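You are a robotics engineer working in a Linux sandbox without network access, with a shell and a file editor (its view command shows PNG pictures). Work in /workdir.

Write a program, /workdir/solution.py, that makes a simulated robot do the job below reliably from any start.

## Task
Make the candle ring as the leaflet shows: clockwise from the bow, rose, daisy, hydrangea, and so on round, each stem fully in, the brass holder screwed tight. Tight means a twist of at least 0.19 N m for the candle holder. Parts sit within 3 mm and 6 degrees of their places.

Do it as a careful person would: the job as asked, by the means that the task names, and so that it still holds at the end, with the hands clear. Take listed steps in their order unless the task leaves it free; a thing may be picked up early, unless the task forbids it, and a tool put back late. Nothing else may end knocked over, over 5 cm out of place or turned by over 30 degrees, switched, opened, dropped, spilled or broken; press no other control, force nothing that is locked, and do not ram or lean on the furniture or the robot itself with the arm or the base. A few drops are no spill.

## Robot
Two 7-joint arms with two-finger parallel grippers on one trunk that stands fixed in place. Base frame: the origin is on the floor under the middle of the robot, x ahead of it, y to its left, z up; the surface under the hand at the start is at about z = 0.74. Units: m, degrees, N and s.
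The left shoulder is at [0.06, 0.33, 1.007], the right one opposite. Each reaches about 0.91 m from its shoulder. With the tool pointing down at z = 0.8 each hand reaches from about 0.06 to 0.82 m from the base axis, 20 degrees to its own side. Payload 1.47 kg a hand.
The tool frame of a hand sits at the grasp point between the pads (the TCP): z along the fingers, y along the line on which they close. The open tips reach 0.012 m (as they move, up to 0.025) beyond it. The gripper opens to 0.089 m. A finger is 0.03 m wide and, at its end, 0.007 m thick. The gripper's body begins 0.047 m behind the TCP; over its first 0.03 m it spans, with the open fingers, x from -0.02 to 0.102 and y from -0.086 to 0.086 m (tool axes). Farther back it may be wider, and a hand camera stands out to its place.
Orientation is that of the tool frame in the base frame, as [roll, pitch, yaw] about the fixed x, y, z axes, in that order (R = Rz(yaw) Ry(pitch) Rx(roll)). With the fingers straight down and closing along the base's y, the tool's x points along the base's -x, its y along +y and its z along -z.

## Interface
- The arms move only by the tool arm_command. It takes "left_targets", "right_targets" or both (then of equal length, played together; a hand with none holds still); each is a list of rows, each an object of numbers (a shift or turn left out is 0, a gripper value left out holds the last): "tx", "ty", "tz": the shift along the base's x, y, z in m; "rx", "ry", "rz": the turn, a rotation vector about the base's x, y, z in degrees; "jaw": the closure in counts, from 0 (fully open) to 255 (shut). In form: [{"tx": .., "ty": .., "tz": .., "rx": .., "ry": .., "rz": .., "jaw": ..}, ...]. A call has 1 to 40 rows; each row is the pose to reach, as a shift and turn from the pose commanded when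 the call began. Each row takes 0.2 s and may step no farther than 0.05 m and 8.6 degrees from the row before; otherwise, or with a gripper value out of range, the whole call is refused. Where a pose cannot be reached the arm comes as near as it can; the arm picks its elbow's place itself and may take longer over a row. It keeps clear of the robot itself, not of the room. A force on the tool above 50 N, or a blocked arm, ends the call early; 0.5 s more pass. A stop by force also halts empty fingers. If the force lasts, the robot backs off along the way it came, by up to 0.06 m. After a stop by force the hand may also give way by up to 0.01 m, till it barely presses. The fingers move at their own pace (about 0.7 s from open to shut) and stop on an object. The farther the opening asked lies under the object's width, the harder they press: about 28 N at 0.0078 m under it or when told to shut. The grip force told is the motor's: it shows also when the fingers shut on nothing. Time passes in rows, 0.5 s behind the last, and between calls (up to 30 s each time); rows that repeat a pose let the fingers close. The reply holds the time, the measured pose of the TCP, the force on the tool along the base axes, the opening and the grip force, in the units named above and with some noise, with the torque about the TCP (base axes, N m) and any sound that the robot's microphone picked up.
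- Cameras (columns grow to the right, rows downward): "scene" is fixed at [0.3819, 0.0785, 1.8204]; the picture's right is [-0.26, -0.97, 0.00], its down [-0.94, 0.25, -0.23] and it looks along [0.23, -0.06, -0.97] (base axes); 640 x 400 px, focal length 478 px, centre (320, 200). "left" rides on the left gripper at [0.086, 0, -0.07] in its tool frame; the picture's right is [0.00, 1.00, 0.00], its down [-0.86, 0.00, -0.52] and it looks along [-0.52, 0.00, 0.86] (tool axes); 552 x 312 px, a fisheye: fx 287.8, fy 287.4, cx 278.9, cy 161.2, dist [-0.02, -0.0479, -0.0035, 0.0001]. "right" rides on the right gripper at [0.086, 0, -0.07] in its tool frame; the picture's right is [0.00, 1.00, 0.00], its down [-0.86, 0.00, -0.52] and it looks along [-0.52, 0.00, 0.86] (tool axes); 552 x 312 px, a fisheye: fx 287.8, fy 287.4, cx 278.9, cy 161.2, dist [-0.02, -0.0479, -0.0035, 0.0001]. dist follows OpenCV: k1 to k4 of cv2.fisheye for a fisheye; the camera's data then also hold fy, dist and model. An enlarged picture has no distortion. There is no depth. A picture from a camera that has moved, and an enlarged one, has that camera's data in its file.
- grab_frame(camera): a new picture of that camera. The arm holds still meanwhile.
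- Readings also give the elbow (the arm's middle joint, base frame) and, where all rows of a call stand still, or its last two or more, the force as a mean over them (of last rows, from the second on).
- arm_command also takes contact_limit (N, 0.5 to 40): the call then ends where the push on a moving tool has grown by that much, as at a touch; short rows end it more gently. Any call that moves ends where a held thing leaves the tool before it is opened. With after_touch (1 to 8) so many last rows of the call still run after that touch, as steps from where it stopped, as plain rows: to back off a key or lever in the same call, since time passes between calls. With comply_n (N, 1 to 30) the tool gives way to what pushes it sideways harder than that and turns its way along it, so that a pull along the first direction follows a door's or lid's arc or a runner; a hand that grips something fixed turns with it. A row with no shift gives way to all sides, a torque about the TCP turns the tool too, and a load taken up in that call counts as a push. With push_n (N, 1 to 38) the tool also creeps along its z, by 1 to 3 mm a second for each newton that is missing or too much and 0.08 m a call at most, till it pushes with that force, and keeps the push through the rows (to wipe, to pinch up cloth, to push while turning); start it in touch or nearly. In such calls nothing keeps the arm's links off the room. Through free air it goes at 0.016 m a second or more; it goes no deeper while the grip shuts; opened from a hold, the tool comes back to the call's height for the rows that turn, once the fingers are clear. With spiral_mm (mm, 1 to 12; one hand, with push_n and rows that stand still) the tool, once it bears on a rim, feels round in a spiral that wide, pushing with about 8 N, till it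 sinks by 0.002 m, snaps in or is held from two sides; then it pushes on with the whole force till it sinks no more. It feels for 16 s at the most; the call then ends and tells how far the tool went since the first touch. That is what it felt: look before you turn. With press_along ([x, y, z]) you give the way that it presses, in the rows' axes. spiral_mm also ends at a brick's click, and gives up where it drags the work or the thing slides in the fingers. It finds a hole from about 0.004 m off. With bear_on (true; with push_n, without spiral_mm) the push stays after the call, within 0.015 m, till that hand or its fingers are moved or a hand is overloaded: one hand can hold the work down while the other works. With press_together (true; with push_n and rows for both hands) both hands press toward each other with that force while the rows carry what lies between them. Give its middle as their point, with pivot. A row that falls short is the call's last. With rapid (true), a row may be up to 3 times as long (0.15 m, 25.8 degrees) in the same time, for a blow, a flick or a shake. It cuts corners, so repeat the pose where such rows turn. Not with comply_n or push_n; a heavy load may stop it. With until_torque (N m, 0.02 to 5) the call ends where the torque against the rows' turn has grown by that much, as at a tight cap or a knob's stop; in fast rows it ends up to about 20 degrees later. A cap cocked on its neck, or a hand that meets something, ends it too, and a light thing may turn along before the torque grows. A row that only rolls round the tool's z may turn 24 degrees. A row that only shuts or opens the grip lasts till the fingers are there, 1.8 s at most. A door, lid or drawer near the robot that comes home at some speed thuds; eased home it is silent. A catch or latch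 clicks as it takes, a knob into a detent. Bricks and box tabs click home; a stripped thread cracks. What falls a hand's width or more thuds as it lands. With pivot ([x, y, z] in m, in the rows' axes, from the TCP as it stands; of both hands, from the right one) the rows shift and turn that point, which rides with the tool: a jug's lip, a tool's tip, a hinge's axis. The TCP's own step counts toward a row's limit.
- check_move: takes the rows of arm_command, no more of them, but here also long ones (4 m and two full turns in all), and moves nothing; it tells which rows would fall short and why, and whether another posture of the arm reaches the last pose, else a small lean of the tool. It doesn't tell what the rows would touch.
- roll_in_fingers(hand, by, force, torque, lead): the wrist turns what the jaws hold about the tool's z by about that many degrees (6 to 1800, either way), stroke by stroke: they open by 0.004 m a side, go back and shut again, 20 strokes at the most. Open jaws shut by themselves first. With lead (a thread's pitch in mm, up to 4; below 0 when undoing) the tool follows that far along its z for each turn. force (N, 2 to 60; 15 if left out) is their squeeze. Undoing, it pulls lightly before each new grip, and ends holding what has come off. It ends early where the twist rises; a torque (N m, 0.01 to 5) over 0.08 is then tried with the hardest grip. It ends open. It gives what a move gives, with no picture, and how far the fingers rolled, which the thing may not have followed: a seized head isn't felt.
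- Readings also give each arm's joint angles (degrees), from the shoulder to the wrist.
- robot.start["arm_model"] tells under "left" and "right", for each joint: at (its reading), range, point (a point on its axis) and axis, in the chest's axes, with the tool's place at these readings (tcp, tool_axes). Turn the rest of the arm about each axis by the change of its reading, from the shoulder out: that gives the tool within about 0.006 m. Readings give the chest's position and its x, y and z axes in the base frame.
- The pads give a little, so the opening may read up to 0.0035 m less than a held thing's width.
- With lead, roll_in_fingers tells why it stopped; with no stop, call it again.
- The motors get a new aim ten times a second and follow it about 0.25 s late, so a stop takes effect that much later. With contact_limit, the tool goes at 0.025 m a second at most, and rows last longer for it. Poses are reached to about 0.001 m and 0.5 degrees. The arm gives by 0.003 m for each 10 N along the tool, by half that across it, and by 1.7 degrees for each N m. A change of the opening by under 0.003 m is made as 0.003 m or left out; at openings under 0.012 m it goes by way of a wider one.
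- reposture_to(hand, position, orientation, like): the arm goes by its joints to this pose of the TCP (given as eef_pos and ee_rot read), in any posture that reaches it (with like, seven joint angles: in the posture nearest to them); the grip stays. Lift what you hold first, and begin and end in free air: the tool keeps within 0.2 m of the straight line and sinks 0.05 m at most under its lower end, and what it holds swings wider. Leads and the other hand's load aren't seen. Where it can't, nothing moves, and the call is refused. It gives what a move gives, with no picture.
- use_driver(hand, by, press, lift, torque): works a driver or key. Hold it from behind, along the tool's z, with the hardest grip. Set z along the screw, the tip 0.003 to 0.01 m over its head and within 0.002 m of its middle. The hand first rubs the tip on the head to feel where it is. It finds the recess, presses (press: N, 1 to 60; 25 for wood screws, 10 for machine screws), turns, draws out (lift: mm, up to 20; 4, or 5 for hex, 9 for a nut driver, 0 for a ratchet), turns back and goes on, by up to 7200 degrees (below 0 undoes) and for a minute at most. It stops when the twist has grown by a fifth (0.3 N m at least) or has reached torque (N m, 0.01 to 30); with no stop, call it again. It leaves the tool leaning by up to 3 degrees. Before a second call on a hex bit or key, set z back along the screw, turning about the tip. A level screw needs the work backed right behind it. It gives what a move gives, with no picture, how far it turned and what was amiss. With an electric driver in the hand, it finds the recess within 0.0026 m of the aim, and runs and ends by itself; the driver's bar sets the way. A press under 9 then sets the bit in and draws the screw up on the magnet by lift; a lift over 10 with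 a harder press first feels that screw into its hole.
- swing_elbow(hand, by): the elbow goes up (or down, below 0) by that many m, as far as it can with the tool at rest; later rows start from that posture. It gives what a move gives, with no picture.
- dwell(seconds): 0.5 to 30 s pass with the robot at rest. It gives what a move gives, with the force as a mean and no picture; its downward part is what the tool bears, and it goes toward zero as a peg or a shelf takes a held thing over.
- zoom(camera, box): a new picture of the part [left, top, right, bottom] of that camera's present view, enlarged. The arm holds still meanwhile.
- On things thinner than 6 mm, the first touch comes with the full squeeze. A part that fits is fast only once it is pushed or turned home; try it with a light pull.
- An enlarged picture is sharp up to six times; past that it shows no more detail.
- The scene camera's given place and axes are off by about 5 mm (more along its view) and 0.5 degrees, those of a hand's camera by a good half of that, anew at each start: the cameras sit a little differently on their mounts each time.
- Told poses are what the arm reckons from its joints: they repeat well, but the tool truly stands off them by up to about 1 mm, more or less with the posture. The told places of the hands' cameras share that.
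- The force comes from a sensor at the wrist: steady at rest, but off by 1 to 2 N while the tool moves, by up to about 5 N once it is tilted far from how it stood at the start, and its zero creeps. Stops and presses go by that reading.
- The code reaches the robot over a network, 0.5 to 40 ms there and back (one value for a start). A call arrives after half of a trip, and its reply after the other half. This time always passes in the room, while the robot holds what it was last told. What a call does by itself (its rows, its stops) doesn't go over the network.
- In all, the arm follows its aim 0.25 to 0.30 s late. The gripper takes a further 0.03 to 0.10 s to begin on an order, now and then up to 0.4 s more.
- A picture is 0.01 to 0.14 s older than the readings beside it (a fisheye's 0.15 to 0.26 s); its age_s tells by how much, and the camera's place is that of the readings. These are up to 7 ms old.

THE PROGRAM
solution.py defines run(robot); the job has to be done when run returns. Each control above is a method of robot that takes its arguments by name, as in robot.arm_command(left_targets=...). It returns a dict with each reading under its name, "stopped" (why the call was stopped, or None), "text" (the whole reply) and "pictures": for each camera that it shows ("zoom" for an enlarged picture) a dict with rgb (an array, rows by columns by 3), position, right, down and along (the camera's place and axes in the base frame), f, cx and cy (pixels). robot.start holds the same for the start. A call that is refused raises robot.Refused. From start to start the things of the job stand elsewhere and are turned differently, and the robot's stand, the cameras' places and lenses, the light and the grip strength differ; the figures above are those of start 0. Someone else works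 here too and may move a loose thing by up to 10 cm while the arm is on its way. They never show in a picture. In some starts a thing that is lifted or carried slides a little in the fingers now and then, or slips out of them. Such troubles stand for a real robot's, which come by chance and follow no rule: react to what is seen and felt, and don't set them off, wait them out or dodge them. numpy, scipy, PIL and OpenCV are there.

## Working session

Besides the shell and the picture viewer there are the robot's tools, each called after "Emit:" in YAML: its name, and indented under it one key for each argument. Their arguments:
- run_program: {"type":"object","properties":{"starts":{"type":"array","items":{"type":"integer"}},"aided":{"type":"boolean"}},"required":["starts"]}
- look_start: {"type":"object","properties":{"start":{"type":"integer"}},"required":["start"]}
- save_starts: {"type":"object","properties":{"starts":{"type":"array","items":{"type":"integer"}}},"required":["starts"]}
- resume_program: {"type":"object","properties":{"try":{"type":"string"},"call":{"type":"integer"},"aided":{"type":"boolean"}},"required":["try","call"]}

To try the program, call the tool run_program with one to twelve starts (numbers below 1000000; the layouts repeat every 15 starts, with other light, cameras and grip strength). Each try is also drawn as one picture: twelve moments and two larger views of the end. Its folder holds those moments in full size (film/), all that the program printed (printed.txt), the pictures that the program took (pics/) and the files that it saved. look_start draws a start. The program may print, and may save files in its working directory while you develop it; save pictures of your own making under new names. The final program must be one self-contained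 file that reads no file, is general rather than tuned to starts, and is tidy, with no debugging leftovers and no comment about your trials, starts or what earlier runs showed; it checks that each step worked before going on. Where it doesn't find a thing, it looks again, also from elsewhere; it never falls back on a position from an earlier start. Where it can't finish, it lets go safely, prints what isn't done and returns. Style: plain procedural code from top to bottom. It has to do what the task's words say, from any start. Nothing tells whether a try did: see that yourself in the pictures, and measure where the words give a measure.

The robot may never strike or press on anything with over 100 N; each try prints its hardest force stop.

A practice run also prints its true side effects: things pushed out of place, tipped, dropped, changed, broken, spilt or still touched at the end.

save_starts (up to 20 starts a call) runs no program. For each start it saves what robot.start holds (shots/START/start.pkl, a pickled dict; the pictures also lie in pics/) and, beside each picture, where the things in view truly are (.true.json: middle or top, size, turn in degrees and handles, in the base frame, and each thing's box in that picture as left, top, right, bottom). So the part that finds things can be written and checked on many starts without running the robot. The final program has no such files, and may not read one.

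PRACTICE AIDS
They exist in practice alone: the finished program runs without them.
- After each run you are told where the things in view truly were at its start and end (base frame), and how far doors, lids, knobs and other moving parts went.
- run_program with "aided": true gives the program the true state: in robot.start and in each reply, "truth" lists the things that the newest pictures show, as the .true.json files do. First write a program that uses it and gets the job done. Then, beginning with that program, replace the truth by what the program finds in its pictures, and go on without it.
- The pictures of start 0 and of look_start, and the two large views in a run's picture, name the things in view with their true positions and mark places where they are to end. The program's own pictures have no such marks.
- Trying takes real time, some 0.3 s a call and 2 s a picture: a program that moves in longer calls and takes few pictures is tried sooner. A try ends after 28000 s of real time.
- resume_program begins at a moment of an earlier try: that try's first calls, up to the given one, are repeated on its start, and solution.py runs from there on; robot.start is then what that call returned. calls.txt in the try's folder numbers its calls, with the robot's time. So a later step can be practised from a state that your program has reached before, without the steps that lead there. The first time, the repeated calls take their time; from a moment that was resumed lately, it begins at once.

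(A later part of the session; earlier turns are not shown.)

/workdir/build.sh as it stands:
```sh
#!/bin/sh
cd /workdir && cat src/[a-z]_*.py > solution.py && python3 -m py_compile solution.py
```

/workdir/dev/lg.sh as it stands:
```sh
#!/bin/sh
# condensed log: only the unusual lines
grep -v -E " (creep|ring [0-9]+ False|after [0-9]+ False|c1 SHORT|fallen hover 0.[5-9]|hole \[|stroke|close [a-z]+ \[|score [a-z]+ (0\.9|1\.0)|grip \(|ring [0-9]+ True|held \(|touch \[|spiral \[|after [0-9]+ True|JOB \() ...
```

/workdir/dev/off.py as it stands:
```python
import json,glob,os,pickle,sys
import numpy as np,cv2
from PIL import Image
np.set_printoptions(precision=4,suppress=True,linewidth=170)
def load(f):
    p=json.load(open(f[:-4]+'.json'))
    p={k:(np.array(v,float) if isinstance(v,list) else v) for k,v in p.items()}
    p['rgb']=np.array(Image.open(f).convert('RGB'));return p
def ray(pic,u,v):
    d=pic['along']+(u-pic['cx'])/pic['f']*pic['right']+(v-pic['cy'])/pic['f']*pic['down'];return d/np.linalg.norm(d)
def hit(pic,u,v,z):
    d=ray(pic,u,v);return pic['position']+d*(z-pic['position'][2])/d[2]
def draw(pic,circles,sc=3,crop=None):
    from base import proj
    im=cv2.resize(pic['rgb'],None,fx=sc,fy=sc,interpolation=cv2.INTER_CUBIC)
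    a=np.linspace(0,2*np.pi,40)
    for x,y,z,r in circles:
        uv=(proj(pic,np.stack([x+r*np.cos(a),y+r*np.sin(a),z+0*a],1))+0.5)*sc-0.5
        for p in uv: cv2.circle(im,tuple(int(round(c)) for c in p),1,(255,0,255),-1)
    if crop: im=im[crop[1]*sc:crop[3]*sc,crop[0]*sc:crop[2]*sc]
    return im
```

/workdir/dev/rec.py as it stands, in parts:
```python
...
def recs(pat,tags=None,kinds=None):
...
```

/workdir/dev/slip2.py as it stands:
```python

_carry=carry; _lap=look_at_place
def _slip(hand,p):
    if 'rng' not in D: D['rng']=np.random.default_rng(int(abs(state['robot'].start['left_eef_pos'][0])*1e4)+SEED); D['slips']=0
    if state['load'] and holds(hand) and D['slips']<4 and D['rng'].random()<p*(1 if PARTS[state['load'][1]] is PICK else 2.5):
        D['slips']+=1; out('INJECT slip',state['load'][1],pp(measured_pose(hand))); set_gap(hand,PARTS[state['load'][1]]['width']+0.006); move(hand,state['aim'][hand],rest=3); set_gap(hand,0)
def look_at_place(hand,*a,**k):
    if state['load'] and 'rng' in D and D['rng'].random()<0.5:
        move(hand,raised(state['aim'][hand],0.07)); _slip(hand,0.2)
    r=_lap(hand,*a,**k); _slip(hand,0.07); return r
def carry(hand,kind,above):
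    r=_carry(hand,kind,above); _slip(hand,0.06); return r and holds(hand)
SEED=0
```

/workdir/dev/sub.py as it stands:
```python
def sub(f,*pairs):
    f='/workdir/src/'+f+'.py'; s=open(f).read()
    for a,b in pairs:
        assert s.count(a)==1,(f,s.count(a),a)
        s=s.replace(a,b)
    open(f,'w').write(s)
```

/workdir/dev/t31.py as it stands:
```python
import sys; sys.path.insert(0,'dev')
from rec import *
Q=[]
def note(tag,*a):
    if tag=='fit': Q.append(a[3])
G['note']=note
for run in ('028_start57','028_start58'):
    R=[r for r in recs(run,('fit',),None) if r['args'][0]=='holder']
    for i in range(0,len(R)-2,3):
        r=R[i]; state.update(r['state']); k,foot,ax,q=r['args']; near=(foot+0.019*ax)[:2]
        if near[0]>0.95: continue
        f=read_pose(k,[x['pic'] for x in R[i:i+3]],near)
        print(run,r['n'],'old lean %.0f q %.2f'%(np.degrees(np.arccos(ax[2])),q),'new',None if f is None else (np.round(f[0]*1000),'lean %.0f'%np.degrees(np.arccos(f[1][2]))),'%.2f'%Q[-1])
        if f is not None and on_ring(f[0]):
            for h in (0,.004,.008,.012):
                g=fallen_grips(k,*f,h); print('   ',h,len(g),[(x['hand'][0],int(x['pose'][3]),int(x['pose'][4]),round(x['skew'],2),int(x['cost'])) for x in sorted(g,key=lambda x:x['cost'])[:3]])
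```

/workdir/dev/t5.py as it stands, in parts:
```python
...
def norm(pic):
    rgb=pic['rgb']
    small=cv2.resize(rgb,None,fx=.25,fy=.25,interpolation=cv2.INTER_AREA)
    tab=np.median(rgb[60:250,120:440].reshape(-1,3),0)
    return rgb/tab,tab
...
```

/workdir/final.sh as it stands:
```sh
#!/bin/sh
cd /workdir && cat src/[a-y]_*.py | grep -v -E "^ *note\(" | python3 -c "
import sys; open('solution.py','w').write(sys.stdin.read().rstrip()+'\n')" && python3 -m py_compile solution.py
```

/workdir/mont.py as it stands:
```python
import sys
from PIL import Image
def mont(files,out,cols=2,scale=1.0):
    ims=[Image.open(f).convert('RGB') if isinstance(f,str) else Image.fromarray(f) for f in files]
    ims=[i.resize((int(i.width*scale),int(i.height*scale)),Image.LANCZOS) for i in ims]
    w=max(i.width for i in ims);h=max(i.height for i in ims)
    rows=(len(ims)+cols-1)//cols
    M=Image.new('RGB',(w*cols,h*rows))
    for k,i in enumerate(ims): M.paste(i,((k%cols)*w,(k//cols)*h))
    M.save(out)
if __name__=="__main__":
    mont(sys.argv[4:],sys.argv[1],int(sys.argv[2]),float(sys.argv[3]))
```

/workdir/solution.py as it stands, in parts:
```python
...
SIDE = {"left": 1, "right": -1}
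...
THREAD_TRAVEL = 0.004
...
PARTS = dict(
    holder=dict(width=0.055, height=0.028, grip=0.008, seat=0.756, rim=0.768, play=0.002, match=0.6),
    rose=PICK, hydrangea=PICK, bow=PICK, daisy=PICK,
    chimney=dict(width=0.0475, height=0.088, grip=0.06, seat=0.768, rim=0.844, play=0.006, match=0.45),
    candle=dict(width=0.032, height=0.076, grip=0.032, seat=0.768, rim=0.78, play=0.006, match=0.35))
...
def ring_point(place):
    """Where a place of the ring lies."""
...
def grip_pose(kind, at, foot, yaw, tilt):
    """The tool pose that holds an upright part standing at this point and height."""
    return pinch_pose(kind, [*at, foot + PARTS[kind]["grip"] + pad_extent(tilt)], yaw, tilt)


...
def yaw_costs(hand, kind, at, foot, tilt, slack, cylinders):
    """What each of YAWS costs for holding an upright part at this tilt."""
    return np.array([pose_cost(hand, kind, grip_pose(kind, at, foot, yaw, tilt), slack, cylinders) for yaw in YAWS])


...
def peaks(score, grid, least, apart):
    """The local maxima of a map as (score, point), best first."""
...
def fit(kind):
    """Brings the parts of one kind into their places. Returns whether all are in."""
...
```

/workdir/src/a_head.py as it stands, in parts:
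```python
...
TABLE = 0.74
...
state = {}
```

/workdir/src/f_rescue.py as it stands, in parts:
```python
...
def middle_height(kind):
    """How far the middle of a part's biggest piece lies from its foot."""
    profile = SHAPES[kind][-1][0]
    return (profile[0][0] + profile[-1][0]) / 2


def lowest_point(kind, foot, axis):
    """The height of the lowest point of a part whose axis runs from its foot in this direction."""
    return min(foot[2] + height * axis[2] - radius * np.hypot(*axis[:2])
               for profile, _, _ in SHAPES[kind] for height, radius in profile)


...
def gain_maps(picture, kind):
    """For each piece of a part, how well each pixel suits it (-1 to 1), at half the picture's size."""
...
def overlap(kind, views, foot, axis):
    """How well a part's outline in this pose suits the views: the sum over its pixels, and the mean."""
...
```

```bash
cd /workdir; python3 - <<'E'
import sys; sys.path.insert(0,'dev')
from sub import sub
sub('e_work',('''            free = yaw_costs(hand, "holder", centre, PARTS["holder"]["seat"] - THREAD_TRAVEL, tilt, 0.01, around) < np.inf
''','''            free = yaw_costs(hand, "holder", centre, SCREWED_HOME, tilt, 0.01, around) < np.inf
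'''),
('''    foot = PARTS["holder"]["seat"] - THREAD_TRAVEL
    count = max(1, int(np.ceil(abs(end - start) / step)))
    return [grip_pose("holder", ring_point(None), foot, yaw, tilt) for yaw in np.linspace(start, end, count + 1)[1:]]
''','''    yaws = np.linspace(start, end, max(1, int(np.ceil(abs(end - start) / step))) + 1)[1:]
    return [grip_pose("holder", ring_point(None), SCREWED_HOME, yaw, tilt) for yaw in yaws]
'''),
('''"""Takes note of parts that the picture shows near this point, where none was known to stand."""''','''"""Adds the parts that the picture shows near this point, where none was known to stand."""'''))
sub('a_head',('''THREAD_TRAVEL = 0.004
TIGHT = 0.26
''','''# The height of the holder's foot when it is screwed on, and the twist that it is given.
SCREWED_HOME = 0.752
TIGHT = 0.26
'''))
sub('f_rescue',('''            cv2.fillConvexPoly(labels, cv2.convexHull(np.int32(np.clip(pixels - 0.5, -2000, 2000) * 8)), index + 1, shift=4)
''','''            outline = cv2.convexHull(np.int32(np.clip(pixels - 0.5, -2000, 2000) * 8))
            cv2.fillConvexPoly(labels, outline, index + 1, shift=4)
'''),
('''            fits.append(minimize(misfit, guess, method="Nelder-Mead", options=dict(initial_simplex=simplex, maxfev=350)))
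''','''            options = dict(initial_simplex=simplex, maxfev=350)
            fits.append(minimize(misfit, guess, method="Nelder-Mead", options=options))
'''),
('''    return [point for _, point in peaks(score * (room > 0.05) * (points[..., 1] * SIDE[hand] > -0.15), grid, 0, 0.06)[:8]]
''','''    score *= (room > 0.05) * (points[..., 1] * SIDE[hand] > -0.15)
    return [point for _, point in peaks(score, grid, 0, 0.06)[:8]]
'''))
E
grep -n THREAD_TRAVEL src/*; ./final.sh; awk 'length>120{print FILENAME": "FNR": "length": "$0}' solution.py; ./build.sh; cat dev/slip2.py >> solution.py
```

```text
(no output)
```

Emit:
run_program:
  starts: [57,58]
  aided: true

```text
start 57: the program ran to its end; ended at 1685 s after 1037 calls; force stops 0; side effects: none; picture: runs/029_start57/film.png
truly, at the start (base frame, m): moss ring base middle [0.683, 0.028, 0.756], turned -2.0 degrees; daisy pick middle [0.793, 0.204, 0.763], turned 16.0 degrees; rose pick middle [0.419, 0.237, 0.763], turned 34.0 degrees; hydrangea pick middle [0.658, 0.444, 0.763], turned -176.0 degrees; bow pick middle [0.568, 0.213, 0.763], turned 90.0 degrees; rose pick middle [0.564, 0.329, 0.763], turned 36.0 degrees; daisy pick middle [0.509, 0.132, 0.763], turned 9.0 degrees; hydrangea pick middle [0.784, 0.414, 0.763], turned -30.0 degrees; rose pick middle [0.536, -0.249, 0.763], turned 95.0 degrees; hydrangea pick middle [0.507, -0.025, 0.763], turned -85.0 degrees; daisy pick middle [0.793, -0.219, 0.763], turned -21.0 degrees; daisy pick middle [0.794, -0.122, 0.763], turned 1.0 degrees; hydrangea pick middle [0.723, -0.214, 0.764], turned -90.0 degrees; rose pick middle [0.591, -0.254, 0.763], turned -101.0 degrees; battery candle middle [0.78, 0.311, 0.778],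 turned -98.0 degrees; candle chimney middle [0.679, -0.396, 0.784], turned 105.0 degrees
truly, at the end (base frame, m): moss ring base middle [0.682, 0.029, 0.756], turned -2.0 degrees; daisy pick middle [0.744, 0.092, 0.776], turned 4.0 degrees; rose pick middle [0.769, 0.014, 0.776], turned 22.0 degrees; hydrangea pick middle [0.665, 0.115, 0.776], turned -177.0 degrees; bow pick middle [0.595, 0.022, 0.776], turned 73.0 degrees; rose pick middle [0.707, 0.113, 0.776], turned 19.0 degrees; daisy pick middle [0.626, 0.097, 0.776], turned 70.0 degrees; hydrangea pick middle [0.766, 0.056, 0.776], turned -110.0 degrees; rose pick middle [0.602, 0.063, 0.776], turned 171.0 degrees; hydrangea pick middle [0.608, -0.019, 0.776], turned -108.0 degrees; daisy pick middle [0.638, -0.047, 0.776], turned -147.0 degrees; daisy pick middle [0.753, -0.025, 0.776], turned 44.0 degrees; hydrangea pick middle [0.72, -0.051, 0.776], turned -81.0 degrees; rose pick middle [0.679, -0.059, 0.776], turned -112.0 degrees; battery candle middle [0.683, 0.028, 0.806], turned -124.0 degrees; candle chimney middle [0.681, 0.029, 0.812], turned 138.0 degrees
The candle ring is made.
cpu 163 fitted 16

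start 58: the program ran to its end; ended at 1120 s after 712 calls; force stops 0; side effects: none; picture: runs/029_start58/film.png
truly, at the start (base frame, m): moss ring base middle [0.67, 0.032, 0.756], turned -91.0 degrees; daisy pick middle [0.572, 0.428, 0.763], turned 62.0 degrees; rose pick middle [0.589, 0.336, 0.763], turned 151.0 degrees; hydrangea pick middle [0.478, 0.288, 0.763], turned -11.0 degrees; bow pick middle [0.802, 0.32, 0.763], turned 59.0 degrees; rose pick middle [0.564, 0.188, 0.763], turned 110.0 degrees; daisy pick middle [0.813, 0.233, 0.763], turned 84.0 degrees; hydrangea pick middle [0.748, 0.46, 0.763], turned -96.0 degrees; rose pick middle [0.537, -0.312, 0.763], turned 41.0 degrees; hydrangea pick middle [0.734, -0.363, 0.763], turned -75.0 degrees; daisy pick middle [0.487, -0.077, 0.763], turned 86.0 degrees; daisy pick middle [0.489, 0.0, 0.763], turned -122.0 degrees; hydrangea pick middle [0.403, -0.175, 0.763], turned -123.0 degrees; rose pick middle [0.89, -0.266, 0.763], turned -37.0 degrees; battery candle middle [0.479, 0.226, 0.778], turned 71.0 degrees; candle chimney middle [0.598, -0.155, 0.784], turned -72.0 degrees
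truly, at the end (base frame, m): moss ring base middle [0.668, 0.032, 0.756], turned -90.0 degrees; daisy pick middle [0.618, 0.104, 0.776], turned 69.0 degrees; rose pick middle [0.59, 0.072, 0.776], turned 73.0 degrees; hydrangea pick middle [0.59, -0.009, 0.776], turned -14.0 degrees; bow pick middle [0.58, 0.032, 0.776], turned 16.0 degrees; rose pick middle [0.699, 0.114, 0.776], turned 110.0 degrees; daisy pick middle [0.734, 0.09, 0.776], turned 61.0 degrees; hydrangea pick middle [0.753, 0.052, 0.776], turned 175.0 degrees; rose pick middle [0.657, -0.055, 0.776], turned 68.0 degrees; hydrangea pick middle [0.699, -0.05, 0.776], turned -57.0 degrees; daisy pick middle [0.734, -0.026, 0.776], turned 103.0 degrees; daisy pick middle [0.618, -0.041, 0.776], turned -165.0 degrees; hydrangea pick middle [0.658, 0.12, 0.776], turned -135.0 degrees; rose pick middle [0.753, 0.011, 0.776], turned -20.0 degrees; battery candle middle [0.668, 0.031, 0.806], turned 54.0 degrees; candle chimney middle [0.669, 0.033, 0.812], turned -59.0 degrees
The candle ring is made.
cpu 110 fitted 16
```

```bash
cd /workdir; for s in 57 58; do echo == $s; dev/lg.sh 029_start$s 90 130 | sed -E "s/   */ /g" | grep -v -E "FIT.*lean [0-5] .*tilt 0"; done
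```

```text
== 57
59 #15 c37 survey 16 ho ro ro ro ro hy hy hy hy bo da da da da ch ca [684.5 28.0] 11
72 #18 c46 INJECT slip holder (652 9 896 y30 t31)
72 #18 c47 SOUND thud
92 #26 c65 survey 15 ro ro ro ro hy hy hy hy bo da da da da ch ca [680.0 27.8] 12
109 #29 c74 FIT holder [732.5 53.2 759.7] lean 38 head -123 q 0.88 n/a
115 #29 c78 PLAN ('right', '(723 38 797 y57 t15)', 'up -23 sk 0.00 c 40', 'stand', '(387 -14 782 y42 t-23)')
149 #32 c96 FIT holder [377.3 -17.4 768.0] lean 180 head 180 q 0.92 n/a
153 #32 c100 PLAN ('right', '(374 -25 767 y66 t60)', 'up -120 sk 0.00 c 3', 'lay', '(464 -403 776 y-30 t-30)')
183 #35 c117 FIT holder [438.5 -382.0 766.8] lean 86 head -34 q 0.67 n/a
187 #35 c121 PLAN ('right', '(465 -400 777 y-34 t-30)', 'up 60 sk 0.00 c 78', 'stand', '(376 -28 773 y66 t60)')
217 #38 c138 FIT holder [381.6 -19.0 768.0] lean 180 head 180 q 0.91 n/a
222 #38 c142 PLAN ('left', '(378 -11 767 y-66 t60)', 'up -120 sk 0.00 c 4', 'lay', '(444 403 776 y42 t-30)')
253 #41 c160 FIT holder [416.2 381.6 767.0] lean 87 head 48 q 0.71 n/a
256 #41 c164 PLAN ('left', '(438 405 777 y48 t-30)', 'up 60 sk 0.00 c 77', 'stand', '(433 66 773 y-42 t60)')
286 #44 c182 FIT holder [437.1 59.4 768.0] lean 180 head 0 q 0.91 n/a
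291 #44 c186 PLAN ('right', '(431 54 767 y42 t60)', 'up -120 sk 0.00 c 4', 'lay', '(524 -403 776 y-30 t-30)')
315 #44 c198 RESCUED holder None
323 #47 c205 FIT holder [995.5 -559.9 767.2] lean 88 head 171 q 0.79 n/a
323 #47 c205 PLAN None
323 #47 c205 RESCUED holder None
336 #50 c214 FIT holder [991.8 593.3 755.8] lean 53 head -165 q 1.00 n/a
336 #50 c214 PLAN None
336 #50 c214 RESCUED holder None
336 #50 c214 JOB None
351 #58 c228 survey 16 ho ro ro ro ro hy hy hy hy bo da da da da ch ca [682.4 28.5] 12
366 #61 c237 FIT holder [527.9 -398.2 768.0] lean 91 head 152 q 0.86 n/a
370 #61 c241 PLAN ('right', '(497 -382 773 y-28 t60)', 'up -30 sk 0.00 c 16', 'stand', '(382 45 776 y66 t-30)')
410 #64 c261 FIT holder [379.1 38.2 740.0] lean 0 head 0 q 0.95 n/a
410 #64 c261 RESCUED holder [379.1 38.2]
426 #67 c271 INJECT slip holder (682 27 807 y-24 t0)
466 #75 c293 survey 15 ro ro ro ro hy hy hy hy bo da da da da ch ca [684.2 28.9] 11
482 #78 c302 FIT holder [633.1 15.7 756.8] lean 25 head 32 q 0.89 n/a
487 #78 c306 PLAN ('right', '(642 21 794 y32 t0)', 'up 25 sk 0.00 c 30', 'stand', '(376 -24 779 y42 t25)')
522 #81 c324 FIT holder [386.9 -15.3 740.0] lean 0 head 180 q 0.94 n/a
522 #81 c324 RESCUED holder [386.9 -15.3]
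534 #83 c331 score holder 0.7334558
538 #83 c333 missed None 0.0
554 #91 c349 survey 16 ho ro ro ro ro hy hy hy hy bo da da da da ch ca [682.2 28.8] 13
570 #94 c358 FIT holder [329.6 34.9 740.0] lean 0 head 180 q 0.97 n/a
570 #94 c358 RESCUED holder [329.6 34.9]
822 #112 c500 INJECT slip rose (680 -59 828 y24 t0)
840 #120 c519 survey 12 ro ro hy hy hy hy da da da da ch ca [681.3 27.9] 12
859 #123 c528 RESCUED rose [418.1 237.7]
874 #126 c537 RESCUED rose [592.5 -254.9]
884 #129 c544 FIT rose [638.9 -46.9 799.9] lean 102 head -16 q 0.91 [-17.0 5.7 19.2] tilt 0 z 0.776
889 #129 c548 PLAN ('right', '(672 -56 806 y-16 t0)', 'up 102 sk 0.00 c 12', 'lay', '(502 -153 773 y-102 t35)')
922 #132 c566 FIT rose [495.6 -183.2 755.0] lean 89 head 81 q 0.79 [0.4 2.0 -0.4] tilt 90 z 0.756
927 #132 c570 PLAN ('right', '(502 -145 771 y81 t-15)', 'up 75 sk 0.00 c 13', 'lay', '(500 -158 771 y-102 t10)')
958 #135 c587 FIT rose [509.0 -130.2 741.8] lean 67 head -97 q 0.85 [0.4 -2.7 -1.0] tilt 64 z 0.752
963 #135 c591 PLAN ('right', '(504 -175 768 y83 t60)', 'up -7 sk 0.00 c 14', 'stand', '(676 -269 793 y6 t-7)')
1015 #136 c609 RESCUED rose [667.9 -270.7]
1154 #158 c710 INJECT slip daisy (790 -220 861 y6 t14)
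1177 #167 c731 survey 7 hy hy hy hy da ch ca [681.1 28.2] 10
1198 #170 c740 RESCUED daisy [795.3 -122.0]
1207 #173 c747 FIT daisy [792.6 -217.6 756.5] lean 92 head 100 q 0.70 [0.6 1.5 -0.3] tilt 90 z 0.756
1215 #173 c751 PLAN ('right', '(784 -184 779 y30 t15)', 'up 105 sk 0.94 c 86', 'lay', '(545 -333 773 y-126 t40)')
1249 #176 c770 FIT daisy [520.9 -329.1 753.8] lean 90 head -60 q 0.78 [1.6 -1.5 -1.3] tilt 90 z 0.755
1254 #176 c774 PLAN ('right', '(545 -371 772 y-60 t-30)', 'up 60 sk 0.00 c 28', 'stand', '(654 -273 790 y6 t60)')
1317 #177 c797 RESCUED daisy [671.6 -271.8]
1321 #178 c800 close daisy None err n/a
1338 #186 c814 survey 7 hy hy hy hy da ch ca [681.3 27.8] 9
1356 #189 c823 RESCUED daisy [795.2 -122.6]
1365 #192 c830 FIT daisy [646.4 -292.9 779.0] lean 136 head -126 q 0.89 [-0.1 -1.0 -2.0] tilt 134 z 0.764
1370 #192 c834 PLAN ('right', '(622 -318 768 y30 t60)', 'up -79 sk 0.28 c 21', 'lay', '(523 -199 772 y18 t-15)')
1401 #195 c852 FIT daisy [538.5 -182.3 741.0] lean 61 head -147 q 0.74 [-0.7 -1.4 0.4] tilt 64 z 0.752
1405 #195 c856 PLAN ('right', '(503 -205 768 y33 t60)', 'up -1 sk 0.00 c 14', 'stand', '(682 -187 791 y18 t-1)')
1460 #196 c876 RESCUED daisy [678.4 -189.0]
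1642 #226 c1014 score chimney 0.7328578
1680 #231 c1035 missing []
== 58
59 #15 c37 survey 16 ho ro ro ro ro hy hy hy hy bo da da da da ch ca [670.1 32.2] 14
74 #18 c46 INJECT slip holder (638 14 895 y30 t31)
74 #18 c47 SOUND thud
96 #26 c65 survey 15 ro ro ro ro hy hy hy hy bo da da da da ch ca [667.4 32.9] 14
115 #29 c74 FIT holder [647.7 34.0 753.0] lean 8 head -75 q 0.95 n/a
120 #29 c78 PLAN ('right', '(648 31 783 y6 t0)', 'up 1 sk 0.14 c 69', 'lay', '(612 -399 773 y-6 t55)')
153 #32 c96 FIT holder [639.2 -403.0 740.0] lean 0 head 0 q 0.97 n/a
153 #32 c96 RESCUED holder [639.2 -403.0]
165 #34 c104 INJECT slip holder (638 -404 842 y-6 t8)
171 #34 c108 SHORT {'right': ('(649 1 896 y60 t31)', '(647 -69 893 y49 t27)')}
199 #43 c128 survey 16 ho ro ro ro ro hy hy hy hy bo da da da da ch ca [669.7 32.7] 14
217 #46 c137 FIT holder [639.5 -402.2 740.0] lean 0 head 0 q 0.97 n/a
217 #46 c137 RESCUED holder [639.5 -402.2]
226 #48 c145 STOP arm_command stopped in row 9 (right hand): the held thing left the tool; the commanded pose is now the measured 
244 #57 c162 survey 16 ho ro ro ro ro hy hy hy hy bo da da da da ch ca [669.7 32.6] 14
260 #60 c171 FIT holder [585.4 -218.6 768.0] lean 180 head 0 q 0.90 n/a
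264 #60 c175 PLAN ('right', '(587 -223 770 y-66 t-30)', 'up 150 sk 0.00 c 43', 'lay', '(438 -392 773 y-78 t55)')
296 #63 c192 FIT holder [431.5 -369.3 740.0] lean 0 head -180 q 0.96 n/a
296 #63 c192 RESCUED holder [431.5 -369.3]
650 #92 c394 INJECT slip daisy (571 426 858 y12 t0)
675 #101 c415 survey 10 hy hy hy hy da da da da ch ca [667.1 31.6] 14
692 #104 c424 RESCUED daisy [571.4 424.3]
706 #107 c433 RESCUED daisy [486.1 -76.8]
720 #110 c442 RESCUED daisy [812.8 232.0]
734 #113 c451 RESCUED daisy [488.2 -0.6]
852 #131 c529 INJECT slip hydrangea (477 287 859 y-48 t-0)
875 #140 c550 survey 6 hy hy hy hy ch ca [667.6 31.8] 14
892 #143 c559 RESCUED hydrangea [733.4 -363.3]
901 #144 c563 SHORT {'right': ('(291 -255 896 y72 t31)', '(317 -160 895 y57 t31)')}
912 #146 c569 RESCUED hydrangea [402.2 -175.2]
926 #149 c578 RESCUED hydrangea [747.8 459.0]
936 #152 c585 RESCUED hydrangea [476.1 283.6]
1056 #170 c669 score candle 0.66521645
1089 #174 c691 score chimney 0.75798154
1115 #179 c710 missing []
```

```bash
cd /workdir; python3 dev/rec.py 029_start57 6 0.45 30 31 32 33 34 35 39 40 41 59 60 61; cat > dev/t33.py <<'E'
import sys; sys.path.insert(0,'dev')
from rec import *
R={r['n']:r for r in recs('029_start57',('fit',),None)}
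for n in (33,39,59):
    r=R[n]; state.update(r['state']); k,foot,ax,q=r['args']
    views=[(R[i]['pic'],gain_maps(R[i]['pic'],k)) for i in range(n,n+3)]
    def unp(v):
        a=v[3:]/np.linalg.norm(v[3:]); f=v[:3]-middle_height(k)*a
        return f+[0,0,TABLE-lowest_point(k,f,a)],a
    for s in (1,-1):
        g=np.r_[foot+middle_height(k)*ax,s*ax]
        f=minimize(lambda v:-overlap(k,views,*unp(v))[0],g,method='Nelder-Mead',options=dict(initial_simplex=np.vstack([g,g+np.diag([.004]*3+[.25]*3)]),maxfev=350))
        print(n,s,np.round(unp(f.x)[1],2),np.round(overlap(k,views,*unp(f.x)),2))
E
python3 dev/t33.py
```

```text
33 1 [ 0.83 -0.56  0.07] [6532.67    0.67]
33 -1 [-0.88  0.47 -0.  ] [7959.88    0.85]
39 1 [0.67 0.74 0.05] [6681.74    0.71]
39 -1 [-0.77 -0.64 -0.  ] [7934.38    0.87]
59 1 [-0.88  0.47 -0.02] [9433.42    0.86]
59 -1 [ 0.83 -0.54  0.09] [7911.19    0.71]
```

View /workdir/pics/a.png

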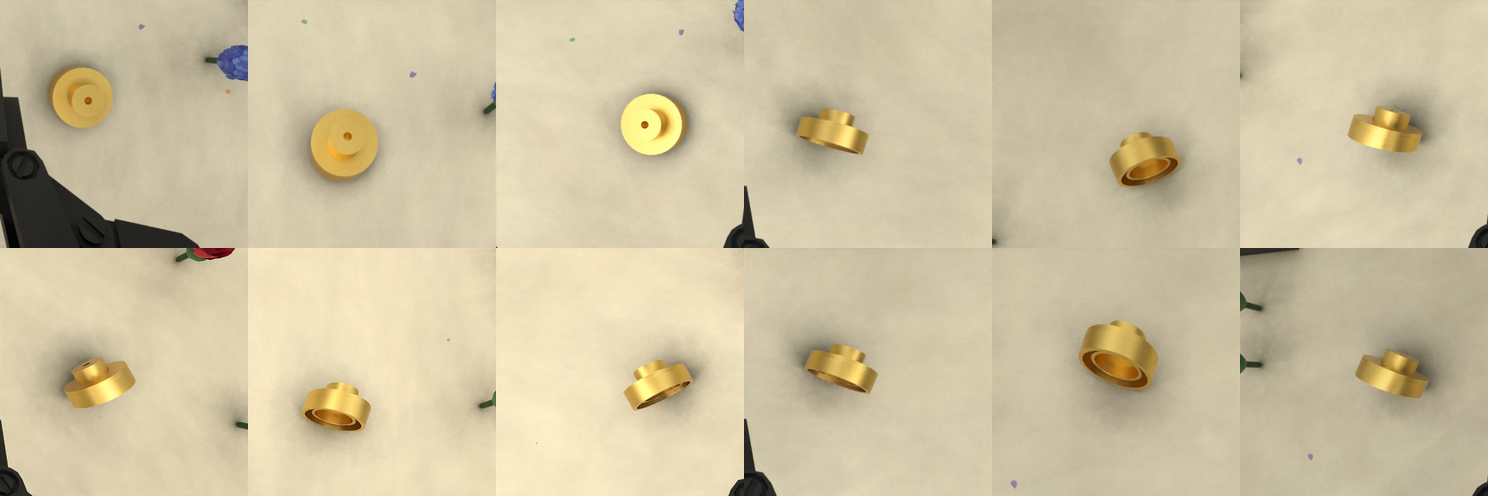

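```bash
cd /workdir; python3 dev/t24.py | tail -1; python3 - <<'E'
import sys; sys.path.insert(0,'dev')
from sub import sub
sub('f_rescue',('''    axes = [(0, 0, 1), (0, 0, -1)] +''','''    def refine(guess):
        simplex = np.vstack([guess, guess + np.diag([0.004] * 3 + [0.25] * 3)])
        return minimize(misfit, guess, method="Nelder-Mead", options=dict(initial_simplex=simplex, maxfev=350)).x

    axes = [(0, 0, 1), (0, 0, -1)] +'''),
('''        for guess in sorted((np.r_[middle, axis] for axis in axes), key=misfit)[:2]:
            simplex = np.vstack([guess, guess + np.diag([0.004] * 3 + [0.25] * 3)])
            options = dict(initial_simplex=simplex, maxfev=350)
            fits.append(minimize(misfit, guess, method="Nelder-Mead", options=options))
        best = min(fits, key=lambda fit: fit.fun).x
        middle = best[:3]
''','''        fits += [refine(guess) for guess in sorted((np.r_[middle, axis] for axis in axes), key=misfit)[:2]]
        best = min(fits, key=misfit)
        middle = best[:3]
    best = min(best, refine(np.r_[middle, -best[3:]]), key=misfit)
'''))
E
python3 dev/t24.py | tail -1; sed -i "s/('028_start57','028_start58')/('029_start57','029_start58')/" dev/t31.py; python3 dev/t31.py | grep -v "^    "
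```

```text
bo180:+0/0.8 bo64:-3/2.2 bo90:+0/2.3 ca90:+0/0.5 ca90:+0/0.7 ch90:+0/0.6 ch90:+0/0.9 ch90:+0/1.4 ch90:+0/1.6 da180:+0/0.9 da180:+0/1.0 da64:-2/2.6 da90:+0/1.5 da90:+0/2.1 da90:+0/2.4 hy180:+0/0.8 hy180:+0/1.2 hy68:-2/1.0 hy90:+0/1.0 hy90:+0/1.5 hy90:+0/1.8 hy90:+0/2.3 ro113:-1/2.9 ro180:+0/1.3 ro180:+0/2.7 ro180:+0/3.0 ro90:+0/1.2 ro90:+0/2.0
bo180:+0/0.8 bo64:-3/2.2 bo90:+0/2.3 ca90:+0/0.5 ca90:+0/0.7 ch90:+0/0.6 ch90:+0/0.9 ch90:+0/1.4 ch90:+0/1.6 da180:+0/0.9 da180:+0/1.0 da64:-2/2.6 da90:+0/1.5 da90:+0/2.1 da90:+0/2.4 hy180:+0/0.8 hy180:+0/1.2 hy68:-2/1.0 hy90:+0/1.0 hy90:+0/1.5 hy90:+0/1.8 hy90:+0/2.3 ro113:-1/2.9 ro180:+0/1.3 ro180:+0/2.7 ro180:+0/3.0 ro90:+0/1.2 ro90:+0/2.0
029_start57 27 old lean 38 q 0.88 new (array([733.,  53., 759.]), 'lean 37') 0.88
029_start57 30 old lean 180 q 0.92 new (array([377., -17., 768.]), 'lean 180') 0.92
029_start57 33 old lean 86 q 0.67 new (array([ 468., -400.,  768.]), 'lean 90') 0.85
029_start57 36 old lean 180 q 0.91 new (array([382., -19., 768.]), 'lean 180') 0.92
029_start57 39 old lean 87 q 0.71 new (array([441., 405., 768.]), 'lean 90') 0.87
029_start57 42 old lean 180 q 0.91 new (array([437.,  60., 768.]), 'lean 180') 0.91
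029_start57 59 old lean 91 q 0.86 new (array([ 528., -398.,  768.]), 'lean 90') 0.86
029_start57 62 old lean 0 q 0.95 new (array([379.,  38., 740.]), 'lean 0') 0.95
029_start57 76 old lean 25 q 0.89 new (array([633.,  19., 757.]), 'lean 23') 0.89
029_start57 79 old lean 0 q 0.94 new (array([387., -15., 740.]), 'lean 0') 0.94
029_start57 92 old lean 0 q 0.97 new (array([329.,  35., 740.]), 'lean 0') 0.97
029_start58 27 old lean 8 q 0.95 new (array([649.,  31., 752.]), 'lean 0') 0.95
029_start58 30 old lean 0 q 0.97 new (array([ 639., -403.,  740.]), 'lean 0') 0.97
029_start58 44 old lean 0 q 0.97 new (array([ 640., -402.,  740.]), 'lean 0') 0.97
029_start58 58 old lean 180 q 0.90 new (array([ 585., -219.,  768.]), 'lean 180') 0.90
029_start58 61 old lean 0 q 0.96 new (array([ 431., -369.,  740.]), 'lean 0') 0.96
```

```bash
cd /workdir; ./final.sh; rm -rf src_v3; cp -r src src_v3; cp solution.py dev/final_v3.py; awk 'length>120' solution.py; grep -c "note(" solution.py; md5sum solution.py; ls runs/029_start58; head -5 runs/029_start58/calls.txt | cut -c1-250
```

```text
0
25933464205146d38b7021990bfb8277  solution.py
calls.txt
film
film.png
log.txt
pics
printed.txt
rec.pkl
solution.py
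1 2.6 s arm_command
2 6.4 s reposture_to
3 11.0 s arm_command
4 12.1 s arm_command
5 13.4 s reposture_to
```

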